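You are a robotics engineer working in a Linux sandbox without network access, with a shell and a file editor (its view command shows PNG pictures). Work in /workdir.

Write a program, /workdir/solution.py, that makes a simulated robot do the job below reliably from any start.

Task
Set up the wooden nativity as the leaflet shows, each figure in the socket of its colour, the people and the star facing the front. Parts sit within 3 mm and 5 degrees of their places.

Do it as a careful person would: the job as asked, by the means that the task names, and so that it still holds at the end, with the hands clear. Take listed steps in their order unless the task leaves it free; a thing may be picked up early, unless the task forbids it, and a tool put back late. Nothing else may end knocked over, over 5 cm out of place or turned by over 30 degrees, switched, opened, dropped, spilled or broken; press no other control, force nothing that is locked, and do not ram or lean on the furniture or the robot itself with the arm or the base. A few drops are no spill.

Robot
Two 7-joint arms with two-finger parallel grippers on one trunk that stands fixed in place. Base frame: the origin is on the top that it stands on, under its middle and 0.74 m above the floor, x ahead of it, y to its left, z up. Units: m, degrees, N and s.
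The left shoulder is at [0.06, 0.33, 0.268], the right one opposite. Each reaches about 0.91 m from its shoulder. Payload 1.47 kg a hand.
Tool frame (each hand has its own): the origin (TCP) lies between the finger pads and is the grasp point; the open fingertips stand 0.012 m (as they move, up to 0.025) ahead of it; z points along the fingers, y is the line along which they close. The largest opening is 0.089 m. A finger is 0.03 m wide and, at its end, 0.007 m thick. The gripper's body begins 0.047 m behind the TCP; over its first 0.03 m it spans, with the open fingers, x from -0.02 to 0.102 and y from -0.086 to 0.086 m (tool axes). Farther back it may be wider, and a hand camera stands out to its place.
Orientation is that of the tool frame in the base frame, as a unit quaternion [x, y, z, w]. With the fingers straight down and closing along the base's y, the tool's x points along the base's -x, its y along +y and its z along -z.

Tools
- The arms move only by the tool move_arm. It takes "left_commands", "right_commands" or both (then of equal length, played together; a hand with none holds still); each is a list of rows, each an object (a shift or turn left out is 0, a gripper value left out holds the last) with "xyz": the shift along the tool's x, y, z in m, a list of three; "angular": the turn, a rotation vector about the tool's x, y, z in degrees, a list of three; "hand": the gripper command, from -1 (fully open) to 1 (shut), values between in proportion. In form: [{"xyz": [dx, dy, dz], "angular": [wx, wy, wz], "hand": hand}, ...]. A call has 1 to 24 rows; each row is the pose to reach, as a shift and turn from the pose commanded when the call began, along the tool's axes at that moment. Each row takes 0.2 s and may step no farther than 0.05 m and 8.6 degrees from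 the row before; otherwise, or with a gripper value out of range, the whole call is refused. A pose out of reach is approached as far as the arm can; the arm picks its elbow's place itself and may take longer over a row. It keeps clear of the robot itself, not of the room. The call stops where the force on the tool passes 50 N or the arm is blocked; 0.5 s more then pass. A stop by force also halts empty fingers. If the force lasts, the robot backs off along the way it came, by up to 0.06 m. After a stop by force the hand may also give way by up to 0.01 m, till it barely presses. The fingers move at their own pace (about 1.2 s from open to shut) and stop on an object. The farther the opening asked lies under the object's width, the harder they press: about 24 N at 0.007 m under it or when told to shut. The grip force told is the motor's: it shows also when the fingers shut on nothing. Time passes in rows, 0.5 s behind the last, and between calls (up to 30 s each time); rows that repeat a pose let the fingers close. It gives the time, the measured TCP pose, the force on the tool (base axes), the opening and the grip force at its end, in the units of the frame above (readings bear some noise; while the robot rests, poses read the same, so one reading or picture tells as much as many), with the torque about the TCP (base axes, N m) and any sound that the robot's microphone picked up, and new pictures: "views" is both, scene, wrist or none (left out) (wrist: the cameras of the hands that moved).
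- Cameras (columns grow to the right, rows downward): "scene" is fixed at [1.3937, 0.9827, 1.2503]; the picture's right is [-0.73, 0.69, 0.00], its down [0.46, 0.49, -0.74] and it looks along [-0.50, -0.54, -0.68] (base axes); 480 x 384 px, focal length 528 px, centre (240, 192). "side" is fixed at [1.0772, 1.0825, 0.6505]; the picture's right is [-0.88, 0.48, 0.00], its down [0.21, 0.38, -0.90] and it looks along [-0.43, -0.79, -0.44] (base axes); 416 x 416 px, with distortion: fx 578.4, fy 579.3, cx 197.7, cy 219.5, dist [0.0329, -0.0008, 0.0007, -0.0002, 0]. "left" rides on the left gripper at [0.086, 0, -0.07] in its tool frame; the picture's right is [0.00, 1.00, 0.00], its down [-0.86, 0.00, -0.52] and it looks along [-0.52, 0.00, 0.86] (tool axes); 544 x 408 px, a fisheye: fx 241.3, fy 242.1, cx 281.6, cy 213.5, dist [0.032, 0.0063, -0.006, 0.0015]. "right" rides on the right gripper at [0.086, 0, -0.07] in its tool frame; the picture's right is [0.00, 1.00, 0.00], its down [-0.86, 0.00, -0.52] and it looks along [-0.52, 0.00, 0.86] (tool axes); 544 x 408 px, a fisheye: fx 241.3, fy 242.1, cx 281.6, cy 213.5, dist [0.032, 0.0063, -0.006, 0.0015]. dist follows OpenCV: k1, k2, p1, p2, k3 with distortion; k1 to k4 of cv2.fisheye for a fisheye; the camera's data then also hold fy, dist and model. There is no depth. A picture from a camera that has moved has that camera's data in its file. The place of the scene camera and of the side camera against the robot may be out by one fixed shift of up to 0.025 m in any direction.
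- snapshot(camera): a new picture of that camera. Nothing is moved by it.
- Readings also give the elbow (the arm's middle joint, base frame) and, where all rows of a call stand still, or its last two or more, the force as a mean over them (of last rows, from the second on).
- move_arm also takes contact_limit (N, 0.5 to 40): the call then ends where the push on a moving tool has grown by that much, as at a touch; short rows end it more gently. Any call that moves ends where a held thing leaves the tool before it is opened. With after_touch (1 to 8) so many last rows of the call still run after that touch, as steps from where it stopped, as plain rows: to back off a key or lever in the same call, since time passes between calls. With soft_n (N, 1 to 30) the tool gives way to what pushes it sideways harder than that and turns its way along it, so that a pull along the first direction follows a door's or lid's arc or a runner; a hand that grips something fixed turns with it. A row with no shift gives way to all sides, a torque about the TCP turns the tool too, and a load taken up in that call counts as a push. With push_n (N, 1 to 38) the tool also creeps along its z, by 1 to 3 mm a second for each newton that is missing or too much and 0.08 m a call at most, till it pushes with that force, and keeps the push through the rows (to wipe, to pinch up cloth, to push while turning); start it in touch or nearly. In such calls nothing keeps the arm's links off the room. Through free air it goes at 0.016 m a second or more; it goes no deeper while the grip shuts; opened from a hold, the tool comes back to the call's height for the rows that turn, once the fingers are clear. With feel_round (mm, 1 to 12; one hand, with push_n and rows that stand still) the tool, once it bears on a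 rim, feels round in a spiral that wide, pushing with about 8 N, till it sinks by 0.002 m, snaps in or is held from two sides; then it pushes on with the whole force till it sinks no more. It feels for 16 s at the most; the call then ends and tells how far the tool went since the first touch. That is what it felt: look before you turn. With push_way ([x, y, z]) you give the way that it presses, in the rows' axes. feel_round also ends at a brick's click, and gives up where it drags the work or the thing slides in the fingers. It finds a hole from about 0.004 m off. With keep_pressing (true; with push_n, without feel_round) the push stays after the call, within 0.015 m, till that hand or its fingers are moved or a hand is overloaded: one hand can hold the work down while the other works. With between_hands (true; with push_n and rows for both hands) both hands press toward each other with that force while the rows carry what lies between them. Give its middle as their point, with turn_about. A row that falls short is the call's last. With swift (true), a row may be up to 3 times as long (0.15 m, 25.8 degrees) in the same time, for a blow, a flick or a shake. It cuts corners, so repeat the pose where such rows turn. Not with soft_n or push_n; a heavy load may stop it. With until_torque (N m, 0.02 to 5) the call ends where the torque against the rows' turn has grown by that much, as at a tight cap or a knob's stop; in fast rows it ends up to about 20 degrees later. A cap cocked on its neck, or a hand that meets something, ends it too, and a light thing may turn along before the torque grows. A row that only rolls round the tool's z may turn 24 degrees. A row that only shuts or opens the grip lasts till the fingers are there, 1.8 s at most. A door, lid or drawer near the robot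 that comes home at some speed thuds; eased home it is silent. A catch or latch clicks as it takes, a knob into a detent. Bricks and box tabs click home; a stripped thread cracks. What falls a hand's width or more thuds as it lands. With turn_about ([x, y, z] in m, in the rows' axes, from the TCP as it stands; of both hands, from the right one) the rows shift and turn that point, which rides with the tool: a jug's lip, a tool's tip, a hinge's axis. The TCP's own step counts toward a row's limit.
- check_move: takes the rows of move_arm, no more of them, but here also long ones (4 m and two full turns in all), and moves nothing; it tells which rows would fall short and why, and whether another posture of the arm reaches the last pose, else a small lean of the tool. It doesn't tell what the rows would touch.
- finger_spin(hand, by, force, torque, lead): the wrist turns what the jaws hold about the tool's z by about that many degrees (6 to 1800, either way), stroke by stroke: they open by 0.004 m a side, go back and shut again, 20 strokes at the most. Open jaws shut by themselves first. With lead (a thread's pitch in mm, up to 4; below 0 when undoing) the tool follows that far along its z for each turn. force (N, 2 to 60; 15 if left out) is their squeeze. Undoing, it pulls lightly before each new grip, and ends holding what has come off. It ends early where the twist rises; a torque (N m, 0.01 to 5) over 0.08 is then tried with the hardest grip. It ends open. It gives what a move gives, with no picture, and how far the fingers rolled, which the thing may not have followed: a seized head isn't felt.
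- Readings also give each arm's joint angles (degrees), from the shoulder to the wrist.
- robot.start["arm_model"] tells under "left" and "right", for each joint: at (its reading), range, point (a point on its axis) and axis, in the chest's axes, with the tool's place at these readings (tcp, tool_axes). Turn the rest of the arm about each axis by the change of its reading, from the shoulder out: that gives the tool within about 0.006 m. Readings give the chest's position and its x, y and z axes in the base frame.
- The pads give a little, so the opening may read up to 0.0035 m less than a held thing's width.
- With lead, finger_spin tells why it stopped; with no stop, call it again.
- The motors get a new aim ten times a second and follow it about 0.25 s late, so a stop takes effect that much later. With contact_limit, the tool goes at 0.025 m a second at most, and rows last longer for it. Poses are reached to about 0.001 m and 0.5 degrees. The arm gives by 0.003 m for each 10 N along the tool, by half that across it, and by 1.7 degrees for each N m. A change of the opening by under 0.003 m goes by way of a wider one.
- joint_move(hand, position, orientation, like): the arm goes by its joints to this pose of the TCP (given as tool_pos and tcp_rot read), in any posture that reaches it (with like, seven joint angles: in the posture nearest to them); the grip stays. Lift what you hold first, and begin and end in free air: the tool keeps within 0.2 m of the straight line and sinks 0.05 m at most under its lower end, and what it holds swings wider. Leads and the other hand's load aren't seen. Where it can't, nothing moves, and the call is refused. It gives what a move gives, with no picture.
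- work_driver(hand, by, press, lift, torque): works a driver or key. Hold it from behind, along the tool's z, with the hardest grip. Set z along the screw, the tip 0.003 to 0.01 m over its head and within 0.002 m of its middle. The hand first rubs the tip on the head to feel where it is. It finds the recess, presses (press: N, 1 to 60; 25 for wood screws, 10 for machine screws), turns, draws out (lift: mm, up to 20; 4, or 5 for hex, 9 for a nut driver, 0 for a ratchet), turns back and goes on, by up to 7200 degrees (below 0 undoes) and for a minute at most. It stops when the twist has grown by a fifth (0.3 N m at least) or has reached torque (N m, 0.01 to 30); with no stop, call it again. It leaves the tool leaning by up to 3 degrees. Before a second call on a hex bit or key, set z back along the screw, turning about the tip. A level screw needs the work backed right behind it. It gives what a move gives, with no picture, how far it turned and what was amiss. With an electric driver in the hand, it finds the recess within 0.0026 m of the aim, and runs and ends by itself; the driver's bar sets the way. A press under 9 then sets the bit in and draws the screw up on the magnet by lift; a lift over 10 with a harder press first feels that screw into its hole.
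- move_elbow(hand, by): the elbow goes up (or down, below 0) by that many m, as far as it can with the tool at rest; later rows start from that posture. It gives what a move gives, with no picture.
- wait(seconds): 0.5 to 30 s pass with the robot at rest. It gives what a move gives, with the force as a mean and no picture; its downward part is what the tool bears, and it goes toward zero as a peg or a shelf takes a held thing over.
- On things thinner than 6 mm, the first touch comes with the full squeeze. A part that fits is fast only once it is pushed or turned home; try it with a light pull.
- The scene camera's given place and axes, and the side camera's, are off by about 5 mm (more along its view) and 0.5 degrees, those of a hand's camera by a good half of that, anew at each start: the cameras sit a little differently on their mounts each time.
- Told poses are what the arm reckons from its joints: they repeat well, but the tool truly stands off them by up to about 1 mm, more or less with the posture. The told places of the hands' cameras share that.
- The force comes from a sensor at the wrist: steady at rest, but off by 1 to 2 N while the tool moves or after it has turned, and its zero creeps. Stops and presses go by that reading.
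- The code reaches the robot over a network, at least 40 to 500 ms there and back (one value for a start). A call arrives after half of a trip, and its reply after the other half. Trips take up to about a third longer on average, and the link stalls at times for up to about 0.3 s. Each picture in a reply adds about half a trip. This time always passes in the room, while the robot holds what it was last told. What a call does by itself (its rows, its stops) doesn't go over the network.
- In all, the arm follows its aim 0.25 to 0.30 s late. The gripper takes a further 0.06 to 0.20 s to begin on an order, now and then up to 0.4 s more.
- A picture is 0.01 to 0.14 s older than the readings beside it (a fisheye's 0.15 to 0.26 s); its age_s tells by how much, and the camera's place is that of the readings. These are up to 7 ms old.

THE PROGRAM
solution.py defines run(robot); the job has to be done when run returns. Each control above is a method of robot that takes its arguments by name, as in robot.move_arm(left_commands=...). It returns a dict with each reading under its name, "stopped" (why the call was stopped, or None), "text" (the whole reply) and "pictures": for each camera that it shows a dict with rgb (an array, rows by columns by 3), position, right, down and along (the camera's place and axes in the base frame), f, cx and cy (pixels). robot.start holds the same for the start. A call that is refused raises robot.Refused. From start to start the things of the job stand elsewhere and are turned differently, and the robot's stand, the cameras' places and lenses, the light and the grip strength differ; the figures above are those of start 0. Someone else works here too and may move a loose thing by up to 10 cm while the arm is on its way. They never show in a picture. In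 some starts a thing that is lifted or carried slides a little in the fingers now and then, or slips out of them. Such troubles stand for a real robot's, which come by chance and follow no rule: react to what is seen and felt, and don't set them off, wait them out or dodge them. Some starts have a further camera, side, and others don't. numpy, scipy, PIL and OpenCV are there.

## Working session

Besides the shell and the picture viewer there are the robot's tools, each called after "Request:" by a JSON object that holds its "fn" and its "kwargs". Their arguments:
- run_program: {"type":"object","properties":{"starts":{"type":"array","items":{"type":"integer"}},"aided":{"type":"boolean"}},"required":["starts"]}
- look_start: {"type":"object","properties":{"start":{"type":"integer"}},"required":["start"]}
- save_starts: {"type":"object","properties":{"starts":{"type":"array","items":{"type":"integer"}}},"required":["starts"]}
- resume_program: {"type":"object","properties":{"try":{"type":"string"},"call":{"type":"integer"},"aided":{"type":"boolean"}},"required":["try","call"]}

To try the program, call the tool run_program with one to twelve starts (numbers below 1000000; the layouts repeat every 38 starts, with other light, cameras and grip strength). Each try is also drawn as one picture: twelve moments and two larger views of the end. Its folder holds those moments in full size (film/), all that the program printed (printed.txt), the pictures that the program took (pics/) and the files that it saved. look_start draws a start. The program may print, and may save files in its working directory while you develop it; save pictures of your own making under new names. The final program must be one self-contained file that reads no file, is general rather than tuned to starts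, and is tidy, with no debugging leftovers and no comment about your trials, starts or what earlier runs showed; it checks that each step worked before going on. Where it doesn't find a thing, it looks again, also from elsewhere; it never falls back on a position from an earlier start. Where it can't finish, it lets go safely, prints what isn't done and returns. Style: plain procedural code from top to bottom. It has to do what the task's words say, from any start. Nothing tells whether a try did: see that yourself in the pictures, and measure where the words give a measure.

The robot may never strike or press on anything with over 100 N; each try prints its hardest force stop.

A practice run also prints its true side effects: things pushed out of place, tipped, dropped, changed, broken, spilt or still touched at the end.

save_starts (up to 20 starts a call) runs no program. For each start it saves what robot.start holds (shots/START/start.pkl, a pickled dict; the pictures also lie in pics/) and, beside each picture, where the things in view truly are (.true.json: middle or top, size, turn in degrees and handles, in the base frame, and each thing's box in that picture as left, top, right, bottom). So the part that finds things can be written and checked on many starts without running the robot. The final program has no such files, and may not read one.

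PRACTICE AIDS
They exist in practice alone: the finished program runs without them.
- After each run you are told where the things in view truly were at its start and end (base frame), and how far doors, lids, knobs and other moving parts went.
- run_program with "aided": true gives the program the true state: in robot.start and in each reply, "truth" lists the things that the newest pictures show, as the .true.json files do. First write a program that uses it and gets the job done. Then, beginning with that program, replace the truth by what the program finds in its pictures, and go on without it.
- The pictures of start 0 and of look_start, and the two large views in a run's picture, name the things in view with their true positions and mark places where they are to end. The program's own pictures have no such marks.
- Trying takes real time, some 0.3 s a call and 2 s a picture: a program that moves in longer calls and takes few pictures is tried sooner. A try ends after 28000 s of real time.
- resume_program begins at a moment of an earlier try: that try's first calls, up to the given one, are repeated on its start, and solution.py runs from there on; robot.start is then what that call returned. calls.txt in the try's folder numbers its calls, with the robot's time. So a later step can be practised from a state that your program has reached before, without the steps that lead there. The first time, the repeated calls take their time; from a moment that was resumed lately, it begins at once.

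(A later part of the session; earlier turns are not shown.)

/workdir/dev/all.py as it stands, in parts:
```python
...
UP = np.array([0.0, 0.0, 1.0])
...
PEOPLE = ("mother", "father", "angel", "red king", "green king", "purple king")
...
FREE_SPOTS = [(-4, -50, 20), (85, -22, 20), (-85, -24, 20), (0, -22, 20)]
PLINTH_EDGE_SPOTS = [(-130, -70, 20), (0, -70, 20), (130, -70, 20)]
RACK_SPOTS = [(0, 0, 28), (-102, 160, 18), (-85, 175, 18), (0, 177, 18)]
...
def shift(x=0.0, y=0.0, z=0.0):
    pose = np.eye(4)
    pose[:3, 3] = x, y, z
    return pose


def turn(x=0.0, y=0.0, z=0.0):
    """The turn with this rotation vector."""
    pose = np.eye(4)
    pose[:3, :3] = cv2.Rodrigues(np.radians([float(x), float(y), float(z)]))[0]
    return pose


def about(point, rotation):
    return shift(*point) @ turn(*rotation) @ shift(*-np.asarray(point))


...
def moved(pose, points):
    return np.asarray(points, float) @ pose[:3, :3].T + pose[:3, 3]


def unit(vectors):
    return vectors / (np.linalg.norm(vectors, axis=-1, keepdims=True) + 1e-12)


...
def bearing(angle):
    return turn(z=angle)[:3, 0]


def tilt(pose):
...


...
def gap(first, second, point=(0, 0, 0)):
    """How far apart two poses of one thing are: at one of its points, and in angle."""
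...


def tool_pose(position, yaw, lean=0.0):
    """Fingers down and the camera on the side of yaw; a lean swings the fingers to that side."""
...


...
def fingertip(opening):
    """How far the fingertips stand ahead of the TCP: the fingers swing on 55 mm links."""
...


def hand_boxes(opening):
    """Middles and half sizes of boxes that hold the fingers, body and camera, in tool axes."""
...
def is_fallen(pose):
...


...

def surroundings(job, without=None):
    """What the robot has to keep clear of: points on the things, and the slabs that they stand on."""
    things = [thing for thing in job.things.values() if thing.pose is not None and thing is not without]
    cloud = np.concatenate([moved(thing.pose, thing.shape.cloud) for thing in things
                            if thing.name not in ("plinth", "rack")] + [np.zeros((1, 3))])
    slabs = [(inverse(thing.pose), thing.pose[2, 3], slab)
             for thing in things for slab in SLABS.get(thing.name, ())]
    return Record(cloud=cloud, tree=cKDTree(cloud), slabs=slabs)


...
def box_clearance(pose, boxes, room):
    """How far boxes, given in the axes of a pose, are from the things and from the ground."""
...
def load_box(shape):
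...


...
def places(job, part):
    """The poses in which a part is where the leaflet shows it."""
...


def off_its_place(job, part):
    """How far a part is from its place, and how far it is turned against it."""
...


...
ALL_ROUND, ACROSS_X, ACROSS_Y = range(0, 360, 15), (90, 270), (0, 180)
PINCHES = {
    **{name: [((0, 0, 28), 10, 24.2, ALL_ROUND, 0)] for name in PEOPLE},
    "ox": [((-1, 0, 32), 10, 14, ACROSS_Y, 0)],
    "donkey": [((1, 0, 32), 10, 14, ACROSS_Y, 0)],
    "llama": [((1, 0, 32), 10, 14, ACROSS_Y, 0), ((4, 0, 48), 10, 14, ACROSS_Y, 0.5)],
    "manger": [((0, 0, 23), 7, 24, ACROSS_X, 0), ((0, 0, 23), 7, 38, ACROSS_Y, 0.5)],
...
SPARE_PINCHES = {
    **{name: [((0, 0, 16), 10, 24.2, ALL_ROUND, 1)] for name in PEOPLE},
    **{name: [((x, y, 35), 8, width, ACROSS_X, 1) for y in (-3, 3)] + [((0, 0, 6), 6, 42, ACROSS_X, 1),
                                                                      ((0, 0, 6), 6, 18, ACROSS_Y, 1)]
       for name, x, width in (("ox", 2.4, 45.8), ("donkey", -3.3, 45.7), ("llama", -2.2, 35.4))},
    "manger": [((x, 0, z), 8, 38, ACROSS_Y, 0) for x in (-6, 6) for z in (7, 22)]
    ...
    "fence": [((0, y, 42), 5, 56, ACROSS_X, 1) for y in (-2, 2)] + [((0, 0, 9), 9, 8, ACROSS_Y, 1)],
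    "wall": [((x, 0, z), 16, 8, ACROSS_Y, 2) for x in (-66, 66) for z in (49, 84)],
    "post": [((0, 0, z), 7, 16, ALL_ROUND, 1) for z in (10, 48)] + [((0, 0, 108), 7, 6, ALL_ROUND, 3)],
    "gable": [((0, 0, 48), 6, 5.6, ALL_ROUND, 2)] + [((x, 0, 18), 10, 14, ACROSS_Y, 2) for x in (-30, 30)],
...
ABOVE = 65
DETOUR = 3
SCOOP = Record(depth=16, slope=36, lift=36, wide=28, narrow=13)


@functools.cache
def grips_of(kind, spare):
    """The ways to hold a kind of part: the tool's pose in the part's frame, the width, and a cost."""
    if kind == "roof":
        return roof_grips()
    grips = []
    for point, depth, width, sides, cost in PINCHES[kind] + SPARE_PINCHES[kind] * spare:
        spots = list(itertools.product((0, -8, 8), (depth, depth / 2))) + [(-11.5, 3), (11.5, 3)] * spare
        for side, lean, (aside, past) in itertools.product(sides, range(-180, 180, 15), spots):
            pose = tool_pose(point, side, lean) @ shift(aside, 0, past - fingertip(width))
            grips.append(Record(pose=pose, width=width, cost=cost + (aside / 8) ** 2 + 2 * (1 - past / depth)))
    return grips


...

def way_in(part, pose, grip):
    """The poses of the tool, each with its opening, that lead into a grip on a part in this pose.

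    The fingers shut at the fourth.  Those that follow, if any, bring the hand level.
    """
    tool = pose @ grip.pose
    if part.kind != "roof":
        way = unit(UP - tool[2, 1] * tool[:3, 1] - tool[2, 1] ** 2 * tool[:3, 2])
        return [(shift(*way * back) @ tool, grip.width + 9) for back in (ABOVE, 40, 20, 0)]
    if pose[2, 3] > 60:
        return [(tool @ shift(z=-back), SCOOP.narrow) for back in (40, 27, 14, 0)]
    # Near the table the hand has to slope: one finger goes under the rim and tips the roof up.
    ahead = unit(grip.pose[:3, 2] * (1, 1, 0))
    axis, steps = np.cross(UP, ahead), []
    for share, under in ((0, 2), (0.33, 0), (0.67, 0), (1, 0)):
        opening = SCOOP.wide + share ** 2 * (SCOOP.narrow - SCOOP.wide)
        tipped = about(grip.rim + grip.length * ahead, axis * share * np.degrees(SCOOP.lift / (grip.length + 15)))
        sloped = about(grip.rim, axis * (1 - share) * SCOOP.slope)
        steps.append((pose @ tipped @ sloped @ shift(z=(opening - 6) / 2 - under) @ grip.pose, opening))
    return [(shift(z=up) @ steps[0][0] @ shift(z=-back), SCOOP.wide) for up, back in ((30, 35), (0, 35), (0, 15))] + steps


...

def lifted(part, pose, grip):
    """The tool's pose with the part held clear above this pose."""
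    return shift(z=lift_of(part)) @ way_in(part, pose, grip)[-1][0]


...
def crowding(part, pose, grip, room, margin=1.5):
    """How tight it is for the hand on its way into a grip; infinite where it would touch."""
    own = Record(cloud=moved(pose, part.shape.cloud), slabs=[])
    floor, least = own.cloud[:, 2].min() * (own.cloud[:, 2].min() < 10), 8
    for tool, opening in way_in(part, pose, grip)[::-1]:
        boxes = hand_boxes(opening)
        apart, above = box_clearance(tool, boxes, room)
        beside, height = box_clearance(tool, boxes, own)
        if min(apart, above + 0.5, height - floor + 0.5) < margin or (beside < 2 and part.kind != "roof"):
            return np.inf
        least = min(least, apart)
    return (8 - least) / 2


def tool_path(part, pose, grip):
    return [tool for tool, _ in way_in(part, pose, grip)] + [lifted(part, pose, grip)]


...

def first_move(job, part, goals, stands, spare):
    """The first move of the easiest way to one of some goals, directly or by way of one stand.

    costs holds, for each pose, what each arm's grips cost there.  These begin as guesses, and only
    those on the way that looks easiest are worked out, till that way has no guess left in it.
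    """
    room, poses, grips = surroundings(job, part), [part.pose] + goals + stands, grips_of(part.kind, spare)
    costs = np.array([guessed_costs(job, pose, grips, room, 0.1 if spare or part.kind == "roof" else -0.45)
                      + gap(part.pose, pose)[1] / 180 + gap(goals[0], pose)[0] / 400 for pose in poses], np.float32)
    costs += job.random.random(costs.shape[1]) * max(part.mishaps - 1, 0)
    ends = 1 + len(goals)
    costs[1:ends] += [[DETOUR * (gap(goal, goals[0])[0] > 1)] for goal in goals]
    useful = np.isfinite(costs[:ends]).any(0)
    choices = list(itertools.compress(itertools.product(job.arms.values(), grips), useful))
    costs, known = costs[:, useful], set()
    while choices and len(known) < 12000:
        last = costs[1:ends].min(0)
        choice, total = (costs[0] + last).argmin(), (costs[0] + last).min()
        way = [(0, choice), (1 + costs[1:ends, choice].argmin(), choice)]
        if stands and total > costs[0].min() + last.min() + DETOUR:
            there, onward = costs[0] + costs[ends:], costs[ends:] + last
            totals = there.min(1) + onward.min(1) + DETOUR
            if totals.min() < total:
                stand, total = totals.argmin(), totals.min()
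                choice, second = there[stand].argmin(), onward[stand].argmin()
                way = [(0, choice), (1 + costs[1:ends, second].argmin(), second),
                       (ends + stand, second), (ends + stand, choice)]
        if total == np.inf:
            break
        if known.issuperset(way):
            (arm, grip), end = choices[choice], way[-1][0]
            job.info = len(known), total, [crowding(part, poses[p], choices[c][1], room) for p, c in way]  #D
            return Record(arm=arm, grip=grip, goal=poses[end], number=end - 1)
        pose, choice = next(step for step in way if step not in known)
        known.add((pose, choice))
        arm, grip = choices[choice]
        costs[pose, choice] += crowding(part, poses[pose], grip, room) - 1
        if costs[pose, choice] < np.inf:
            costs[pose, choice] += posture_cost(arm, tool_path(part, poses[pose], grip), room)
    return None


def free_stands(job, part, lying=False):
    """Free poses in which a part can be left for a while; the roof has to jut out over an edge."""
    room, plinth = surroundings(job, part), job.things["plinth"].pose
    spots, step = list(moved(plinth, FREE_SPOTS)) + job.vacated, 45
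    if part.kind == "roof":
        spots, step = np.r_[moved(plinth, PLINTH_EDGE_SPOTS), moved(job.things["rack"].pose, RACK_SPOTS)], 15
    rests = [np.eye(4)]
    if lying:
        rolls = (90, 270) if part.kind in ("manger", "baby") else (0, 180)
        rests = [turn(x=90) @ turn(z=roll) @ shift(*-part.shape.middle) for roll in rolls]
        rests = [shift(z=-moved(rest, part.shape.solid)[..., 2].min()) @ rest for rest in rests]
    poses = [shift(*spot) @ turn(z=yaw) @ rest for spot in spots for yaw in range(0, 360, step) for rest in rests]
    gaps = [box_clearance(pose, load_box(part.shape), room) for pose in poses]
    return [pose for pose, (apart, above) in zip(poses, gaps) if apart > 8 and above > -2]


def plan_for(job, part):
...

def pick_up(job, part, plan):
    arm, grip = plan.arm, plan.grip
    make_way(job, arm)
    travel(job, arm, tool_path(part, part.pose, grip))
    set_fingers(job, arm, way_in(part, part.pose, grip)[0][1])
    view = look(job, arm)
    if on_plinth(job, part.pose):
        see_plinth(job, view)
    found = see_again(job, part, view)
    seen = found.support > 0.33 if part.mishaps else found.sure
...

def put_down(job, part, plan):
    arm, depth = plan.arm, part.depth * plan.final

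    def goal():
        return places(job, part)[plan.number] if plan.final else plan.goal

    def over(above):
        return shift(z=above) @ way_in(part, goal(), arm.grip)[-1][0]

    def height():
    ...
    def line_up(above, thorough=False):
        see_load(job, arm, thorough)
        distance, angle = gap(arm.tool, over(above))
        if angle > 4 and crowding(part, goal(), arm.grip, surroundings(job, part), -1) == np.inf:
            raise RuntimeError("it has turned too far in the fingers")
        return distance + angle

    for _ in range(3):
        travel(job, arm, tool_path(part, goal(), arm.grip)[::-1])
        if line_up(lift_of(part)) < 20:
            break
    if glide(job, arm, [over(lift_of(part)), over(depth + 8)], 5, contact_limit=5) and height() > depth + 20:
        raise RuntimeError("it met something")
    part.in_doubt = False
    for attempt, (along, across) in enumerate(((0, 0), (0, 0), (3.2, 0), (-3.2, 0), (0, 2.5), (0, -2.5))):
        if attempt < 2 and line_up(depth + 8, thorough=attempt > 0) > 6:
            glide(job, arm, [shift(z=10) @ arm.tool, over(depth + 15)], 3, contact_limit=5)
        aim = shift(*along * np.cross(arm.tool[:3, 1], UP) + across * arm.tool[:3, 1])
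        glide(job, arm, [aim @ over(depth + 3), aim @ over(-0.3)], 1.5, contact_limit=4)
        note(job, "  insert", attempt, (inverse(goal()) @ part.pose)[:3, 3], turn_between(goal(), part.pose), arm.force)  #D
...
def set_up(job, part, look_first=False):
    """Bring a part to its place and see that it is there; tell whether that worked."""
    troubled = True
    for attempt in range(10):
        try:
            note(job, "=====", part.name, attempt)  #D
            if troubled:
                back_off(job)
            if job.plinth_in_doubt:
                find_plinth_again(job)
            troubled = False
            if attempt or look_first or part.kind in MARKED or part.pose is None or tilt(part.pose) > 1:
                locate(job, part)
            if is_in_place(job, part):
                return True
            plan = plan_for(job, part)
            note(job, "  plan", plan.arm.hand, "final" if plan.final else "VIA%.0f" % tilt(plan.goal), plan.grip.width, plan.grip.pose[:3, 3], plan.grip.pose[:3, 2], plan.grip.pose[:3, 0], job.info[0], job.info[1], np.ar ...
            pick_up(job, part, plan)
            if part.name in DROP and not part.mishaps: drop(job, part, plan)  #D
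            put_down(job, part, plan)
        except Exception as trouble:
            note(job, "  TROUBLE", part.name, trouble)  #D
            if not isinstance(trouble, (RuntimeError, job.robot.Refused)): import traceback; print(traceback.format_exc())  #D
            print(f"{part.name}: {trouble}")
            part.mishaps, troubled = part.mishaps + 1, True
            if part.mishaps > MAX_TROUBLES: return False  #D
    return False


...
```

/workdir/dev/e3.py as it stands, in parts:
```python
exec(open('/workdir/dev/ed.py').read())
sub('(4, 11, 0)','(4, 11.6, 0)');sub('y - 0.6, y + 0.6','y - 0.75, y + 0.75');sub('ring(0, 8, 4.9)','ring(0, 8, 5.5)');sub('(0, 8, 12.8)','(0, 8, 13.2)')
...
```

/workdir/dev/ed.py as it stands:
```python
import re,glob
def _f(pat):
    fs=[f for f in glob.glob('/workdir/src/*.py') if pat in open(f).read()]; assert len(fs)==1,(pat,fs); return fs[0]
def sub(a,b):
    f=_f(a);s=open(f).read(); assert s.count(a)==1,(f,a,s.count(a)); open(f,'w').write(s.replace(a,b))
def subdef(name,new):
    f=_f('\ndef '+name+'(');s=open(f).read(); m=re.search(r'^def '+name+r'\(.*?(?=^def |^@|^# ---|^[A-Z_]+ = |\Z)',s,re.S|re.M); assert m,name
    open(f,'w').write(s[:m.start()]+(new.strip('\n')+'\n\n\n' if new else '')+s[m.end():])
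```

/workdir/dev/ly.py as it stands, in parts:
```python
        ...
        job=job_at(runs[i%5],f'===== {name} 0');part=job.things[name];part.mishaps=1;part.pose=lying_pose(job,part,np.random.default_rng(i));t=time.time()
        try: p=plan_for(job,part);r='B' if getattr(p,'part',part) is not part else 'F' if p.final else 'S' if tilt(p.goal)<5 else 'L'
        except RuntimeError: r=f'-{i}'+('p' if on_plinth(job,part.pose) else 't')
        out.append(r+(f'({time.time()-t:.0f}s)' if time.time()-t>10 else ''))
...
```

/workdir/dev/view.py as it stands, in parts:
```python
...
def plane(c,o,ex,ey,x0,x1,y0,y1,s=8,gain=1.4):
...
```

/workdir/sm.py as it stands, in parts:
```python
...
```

```bash
cd /workdir && cp -r src /workdir/dev/src_028 && cat > /tmp/ed1.py <<'E'
exec(open('/workdir/dev/ed.py').read())
sub('''def surroundings(job, without=None):''','''def surroundings(job, *without):''')
sub("if thing.pose is not None and thing is not without]","if thing.pose is not None and thing not in without]")
sub('''    **{name: [((0, 0, 16), 10, 24.2, ALL_ROUND, 1)] for name in PEOPLE},
''','''    **{name: [((0, 0, z), 10, 24.2, ALL_ROUND, 1) for z in (7, 16)] for name in PEOPLE},
''')
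sub('''    "wall": [((x, 0, z), 16, 8, ACROSS_Y, 2) for x in (-66, 66) for z in (49, 84)],
''','')
sub("for z in (10, 48)]","for z in (10, 42, 58, 93)]")
sub('''SCOOP = Record(depth=16, slope=36, lift=36, wide=28, narrow=13)
''','''SCOOP = Record(depth=16, slope=36, wide=22, narrow=7)
# The plates: the pose of their middle plane, their half length and half breadth, and their thickness.
PLATES = {"roof": (shift(z=3), 98, 47, 6), "wall": (shift(z=49) @ turn(x=90), 80, 49, 8)}
''')
subdef('grips_of','''
def grips_of(kind, spare):
    """The ways to hold a kind of part: the tool's pose in the part's frame, the width, and a cost."""
    grips = rim_grips(*PLATES[kind]) if kind == "roof" or (kind == "wall" and spare) else []
    for point, depth, width, sides, cost in PINCHES.get(kind, []) + SPARE_PINCHES.get(kind, []) * spare:
        spots = list(itertools.product((0, -8, 8), (depth, depth / 2))) + [(-11.5, 3), (11.5, 3)] * spare
        for side, lean, (aside, past) in itertools.product(sides, range(-180, 180, 15), spots):
            pose = tool_pose(point, side, lean) @ shift(aside, 0, past - fingertip(width))
            grips.append(Record(pose=pose, width=width, length=0, cost=cost + (aside / 8) ** 2 + 2 - 2 * past / depth))
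    return grips
''')
subdef('roof_grips','''
def rim_grips(plane, long, broad, width):
    """A plate is broader than the hand opens, so it is pinched by its rim; length is how far it then juts out."""
    spots, grips = np.mgrid[0.5 - long:long, 0.5 - broad:broad, :1].reshape(3, -1).T, []
    for angle, aside in itertools.product(range(0, 360, 15), range(-98, 99, 7)):
        ahead, across = bearing(angle), bearing(angle + 90)
        reaches = spots[abs(spots @ across - aside) < 15] @ ahead
        area = (reaches < reaches.min(initial=200) + SCOOP.depth).sum()
        if area > 220:
            for way in (1, -1):
                pose = shift(*aside * across + (reaches.min() - 0.5 + SCOOP.depth - fingertip(width)) * ahead)
                pose[:3, :3] = np.c_[way * across, way * UP, ahead]
                grips.append(Record(pose=plane @ pose, width=width, length=(spots @ ahead).max() - reaches.min(),
                                    cost=abs(aside) / 25 + (480 - area) / 120))
    return grips
''')
subdef('way_in','''
def way_in(pose, grip):
    """The poses of the tool, each with its opening, that lead into a grip on a part in this pose.

    The fingers shut at the fourth.  Those that follow, if any, bring the hand into a plate's plane.
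    """
    tool = pose @ grip.pose
    if not grip.length:
        way = unit(UP - tool[2, 1] * tool[:3, 1] - tool[2, 1] ** 2 * tool[:3, 2])
        return [(shift(*way * back) @ tool, grip.width + 9) for back in (ABOVE, 40, 20, 0)]
    rim = moved(tool, (0, 0, fingertip(grip.width) - SCOOP.depth))
    ahead, face = tool[:3, 2], tool[:3, 1] * np.sign(tool[2, 1])
    lift = np.interp(rim[2] - 65 * ahead[2], (8, 20, 45, 80), (48, 36, 36, 0))
    if not lift or face[2] < 0.8:
        return [(tool @ shift(z=-back), grip.width + SCOOP.narrow) for back in (40, 27, 14, 0)]
    # Near the table the hand has to slope: one finger goes under the rim and tips the plate up.
    axis, slope, steps = np.cross(face, ahead), SCOOP.slope + np.degrees(np.arcsin(ahead[2])), []
    for share, under in ((0, 2), (0.33, 0), (0.67, 0), (1, 0)):
        slack = SCOOP.wide + share ** 2 * (SCOOP.narrow - SCOOP.wide)
        tipped = about(rim + grip.length * ahead, axis * share * np.degrees(lift / (grip.length + 15)))
        sloped = about(rim, axis * (1 - share) * slope)
        steps.append((tipped @ sloped @ shift(*face * (slack / 2 - under)) @ tool, grip.width + slack))
    tool, opening = steps[0]
    return [(shift(z=up) @ tool @ shift(z=-back), opening) for up, back in ((30, 35), (0, 35), (0, 15))] + steps
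''')
import glob,re
for f in glob.glob('/workdir/src/*.py'):
    s=open(f).read();s=s.replace('way_in(part, ','way_in(').replace('tool_path(part, ','tool_path(').replace('lifted(part, ','lifted(');open(f,'w').write(s)
subdef('lift_of','''
def lift_of(grip):
    return 40 if grip.length else ABOVE
''')
sub("shift(z=lift_of(part)) @ way_in","shift(z=lift_of(grip)) @ way_in")
sub("if line_up(lift_of(part)) < 20","if line_up(lift_of(arm.grip)) < 20")
sub("[over(lift_of(part)),","[over(lift_of(arm.grip)),")
sub('(beside < 2 and part.kind != "roof")','(beside < 2 and not grip.length)')
sub('''def first_move(job, part, goals, stands, spare):''','''def first_move(job, part, goals, stands, room, spare=False):''')
sub('''    room, poses, grips = surroundings(job, part), [part.pose] + goals + stands, grips_of(part.kind, spare)
''','''    poses, grips = [part.pose] + goals + stands, grips_of(part.kind, spare)
''')
sub('''    costs, known = costs[:, useful], set()
''','''    costs, known = costs[:, useful], set()
    for choice in np.flatnonzero(np.isfinite(costs[0]) & spare):
        if crowding(part, part.pose, choices[choice][1], room) == np.inf:
            costs[0, choice] = np.inf
''')
sub("while choices and len(known) < 12000:","while choices and len(known) < 6000:")
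sub('''            return Record(arm=arm, grip=grip, goal=poses[end], number=end - 1)
''','''            return Record(part=part, arm=arm, grip=grip, goal=poses[end], number=end - 1, final=False,
                          steps=[step for pose, choice in way for step in way_in(poses[pose], choices[choice][1])])
''')
subdef('free_stands','''
def free_stands(job, part, lying=False):
    """Free poses in which a part can be left for a while; a plate that lies has to jut out over an edge."""
    room, plinth = surroundings(job, part), job.things["plinth"].pose
    spots, step = [*moved(plinth, FREE_SPOTS), *job.vacated, *plinth[:3, 3] + TABLE_SPOTS], 45
    if part.kind == "roof" or (part.kind == "wall" and lying):
        spots, step = np.r_[moved(plinth, PLINTH_EDGE_SPOTS), moved(job.things["rack"].pose, RACK_SPOTS)], 15
    rests = [np.eye(4)]
    if lying and part.kind != "roof":
        rolls = (90, 270) if part.kind in ("manger", "baby") else (0, 180)
        rests = [turn(x=90) @ turn(z=roll) @ shift(*-part.shape.middle) for roll in rolls]
        rests = [shift(z=-moved(rest, part.shape.solid)[..., 2].min()) @ rest for rest in rests]
    poses = [shift(*spot) @ turn(z=yaw) @ rest for spot in spots for yaw in range(0, 360, step) for rest in rests]
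    gaps = [box_clearance(pose, load_box(part.shape), room) for pose in poses]
    return [pose for pose, (apart, above) in zip(poses, gaps) if apart > 8 and above > -2]
''')
subdef('plan_for','''
def plan_for(job, part, room):
    """How to take a part to its place, or else to where it can be gripped anew; or None."""
    goals, stands = places(job, part), free_stands(job, part)
    if is_fallen(part.pose) and part.kind not in PLATES:
        plan = (first_move(job, part, goals + stands, [], room, spare=True)
                or first_move(job, part, goals + stands, free_stands(job, part, lying=True)[:80], room, spare=True))
    else:
        plan = (first_move(job, part, goals, stands, room)
                or first_move(job, part, goals, free_stands(job, part, part.kind in PLATES), room, spare=True))
    if plan:
        plan.final = plan.number < len(goals)
    return plan


def plan_to_make_room(job, part):
    """How to move aside the loose part that hems this one in the most; or None."""
    loose = [other for other in job.parts if other is not part and other.pose is not None
             and other.kind != "roof" and not is_fallen(other.pose) and off_its_place(job, other)[0] > 5]
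    wish = plan_for(job, part, surroundings(job, part, *loose))
    if not wish or not loose:
        return None

    def nearness(other):
        room = Record(cloud=moved(other.pose, other.shape.cloud), slabs=[])
        return min(box_clearance(tool, hand_boxes(opening), room)[0] for tool, opening in wish.steps)

    other = min(loose, key=lambda other: (nearness(other) > 1.5, gap(other.pose, part.pose, part.shape.middle)[0]))
    stands = [pose for pose in free_stands(job, other) if min(gap(pose, tool)[0] for tool, _ in wish.steps) > 90]
    return first_move(job, other, stands, [], surroundings(job, other)) if stands else None
''')
sub('''PLINTH_EDGE_SPOTS =''','''TABLE_SPOTS = [(x, y, 0) for x in (140, 205, -205) for y in (-50, 50)]
PLINTH_EDGE_SPOTS =''')
sub('''            plan = plan_for(job, part)
''','''            plan = plan_for(job, part, surroundings(job, part)) or plan_to_make_room(job, part)
            if not plan:
                raise RuntimeError("there is no grip for it")
''')
sub('''"final" if plan.final else "VIA%.0f" % tilt(plan.goal)''','''"final" if plan.final else "VIA%.0f" % tilt(plan.goal) + (":" + plan.part.name.replace(" ", "_")) * (plan.part is not part)''')
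sub("            pick_up(job, part, plan)\n","            pick_up(job, plan.part, plan)\n")
sub("            put_down(job, part, plan)\n","            put_down(job, plan.part, plan)\n")
sub("for attempt in range(10):","for attempt in range(14):")
E
python3 /tmp/ed1.py; sed -i 's/try: p=plan_for(job,part);r=/try: p=plan_for(job,part,surroundings(job,part)) or plan_to_make_room(job,part);p.arm;r=/; s/except RuntimeError: r=/except AttributeError: r=/' dev/ly.py
(timeout 560 python3 dev/ly.py 15 baby mother father ox donkey "left fence" > /tmp/o1 2>&1 &  timeout 560 python3 dev/ly.py 15  gable star llama angel "red king" "purple king" "right post" > /tmp/o2 2>&1; wait); cat /tmp/o1 /tmp/o2
```

```text
baby S S B S S L -6t(22s) S -8t(18s) L S -11t(16s) S S S
mother S B(30s) L(11s) B(64s) S S(11s) S S S S S B(14s) L(18s) S S
father S(18s) S S S S S(15s) S S(14s) B(30s) L(21s) S B(75s) B(79s) S S
gable -0t F S S S -5t(46s) -6p(21s) S F -9t(53s) S S S S S
star F F F F L L(15s) F S -8p -9p(10s) F F F -13p(12s) L(33s)
```

```bash
cd /workdir && ls && wc -l src/*.py && cat mk.sh && cat rs.py && cat s2.sh lg.sh
```

```text
__pycache__
cam.py
dev
lg.sh
mk.sh
pics
rs.py
runs
s2.sh
shots
sm.py
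solution.py
src
start0
tr.py
   158 src/10_head.py
   322 src/20_shapes.py
    33 src/25_hand.py
   247 src/30_vision.py
   280 src/40_find.py
   314 src/50_arm.py
   248 src/60_look.py
   238 src/70_plan.py
   310 src/80_work.py
  2150 total
#!/bin/bash
# mk.sh [final|survey]
cd /workdir
if [ "$1" = final ]; then cat src/*.py | grep -v '#D$' | cat -s | python3 -c "
import sys,re
s=sys.stdin.read()
s=re.sub(r'\n\n(?=def |@functools|# -----)','\n\n\n',s)
s=re.sub(r'(# -----[^\n]*)\n\n\n',r'\1\n\n',s)
sys.stdout.write(s)" > solution.py
elif [ "$1" = survey ]; then cat src/*.py | sed 's/^SURVEY_ONLY = False/SURVEY_ONLY = True/' > solution.py
else cat src/*.py > solution.py; fi
python3 -m py_compile solution.py && wc -l solution.py
#!/usr/bin/env python3
# rs.py RUN "===== part 0" [only,names]: builds solution.py to resume there, prints the call number
import sys,pickle,subprocess,re
run,tag=sys.argv[1:3]
f=open(f'/workdir/runs/{run}/states.pkl','rb');S=[]
while f.peek(1):S.append(pickle.load(f))
i=next(i for i,s in enumerate(S) if s['tag']=='===== '+tag)
calls=[(int(l.split()[0]),float(l.split()[1])) for l in open(f'/workdir/runs/{run}/calls.txt') if l.split()[0].isdigit() and 'snapshot' not in l]
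n=[c for c,t in calls if t<=S[i]['time']+.06][-1]
subprocess.run('/workdir/mk.sh');s=open('/workdir/solution.py').read()
names=re.findall(r'^    \("([a-z ]+)", "',s,re.M);name=tag.rsplit(' ',1)[0]
only=sys.argv[3].split(',') if len(sys.argv)>3 else names[names.index(name):]
s=s.replace('\nRESUME = None',f'\nRESUME = {(run,i)}').replace('\nONLY = None',f'\nONLY = {only}')
open('/workdir/solution.py','w').write(s);print('call',n)
#!/bin/bash
/workdir/sm.py $1 | sed 's/| [a-z ]*: i-\?[01]\/([^)]*) \?|/|/g; s/| [a-z ]*: i-\?[01]\/([^)]*) \?|/|/g; s/| [a-z ]*: i[0-9]* w-\?[01]\/([^)]*) \?|/|w|/g'
#!/bin/bash
# lg.sh run pattern [n]
sed -n "/===== $2/,\$p" /workdir/runs/$1/log.txt | grep -v "travel\|glide stopped" | sed 's/stopped in row[^[]*//; s/  */ /g; s/\[ /[/g' | cut -c1-170 | head -${3:-30}
```

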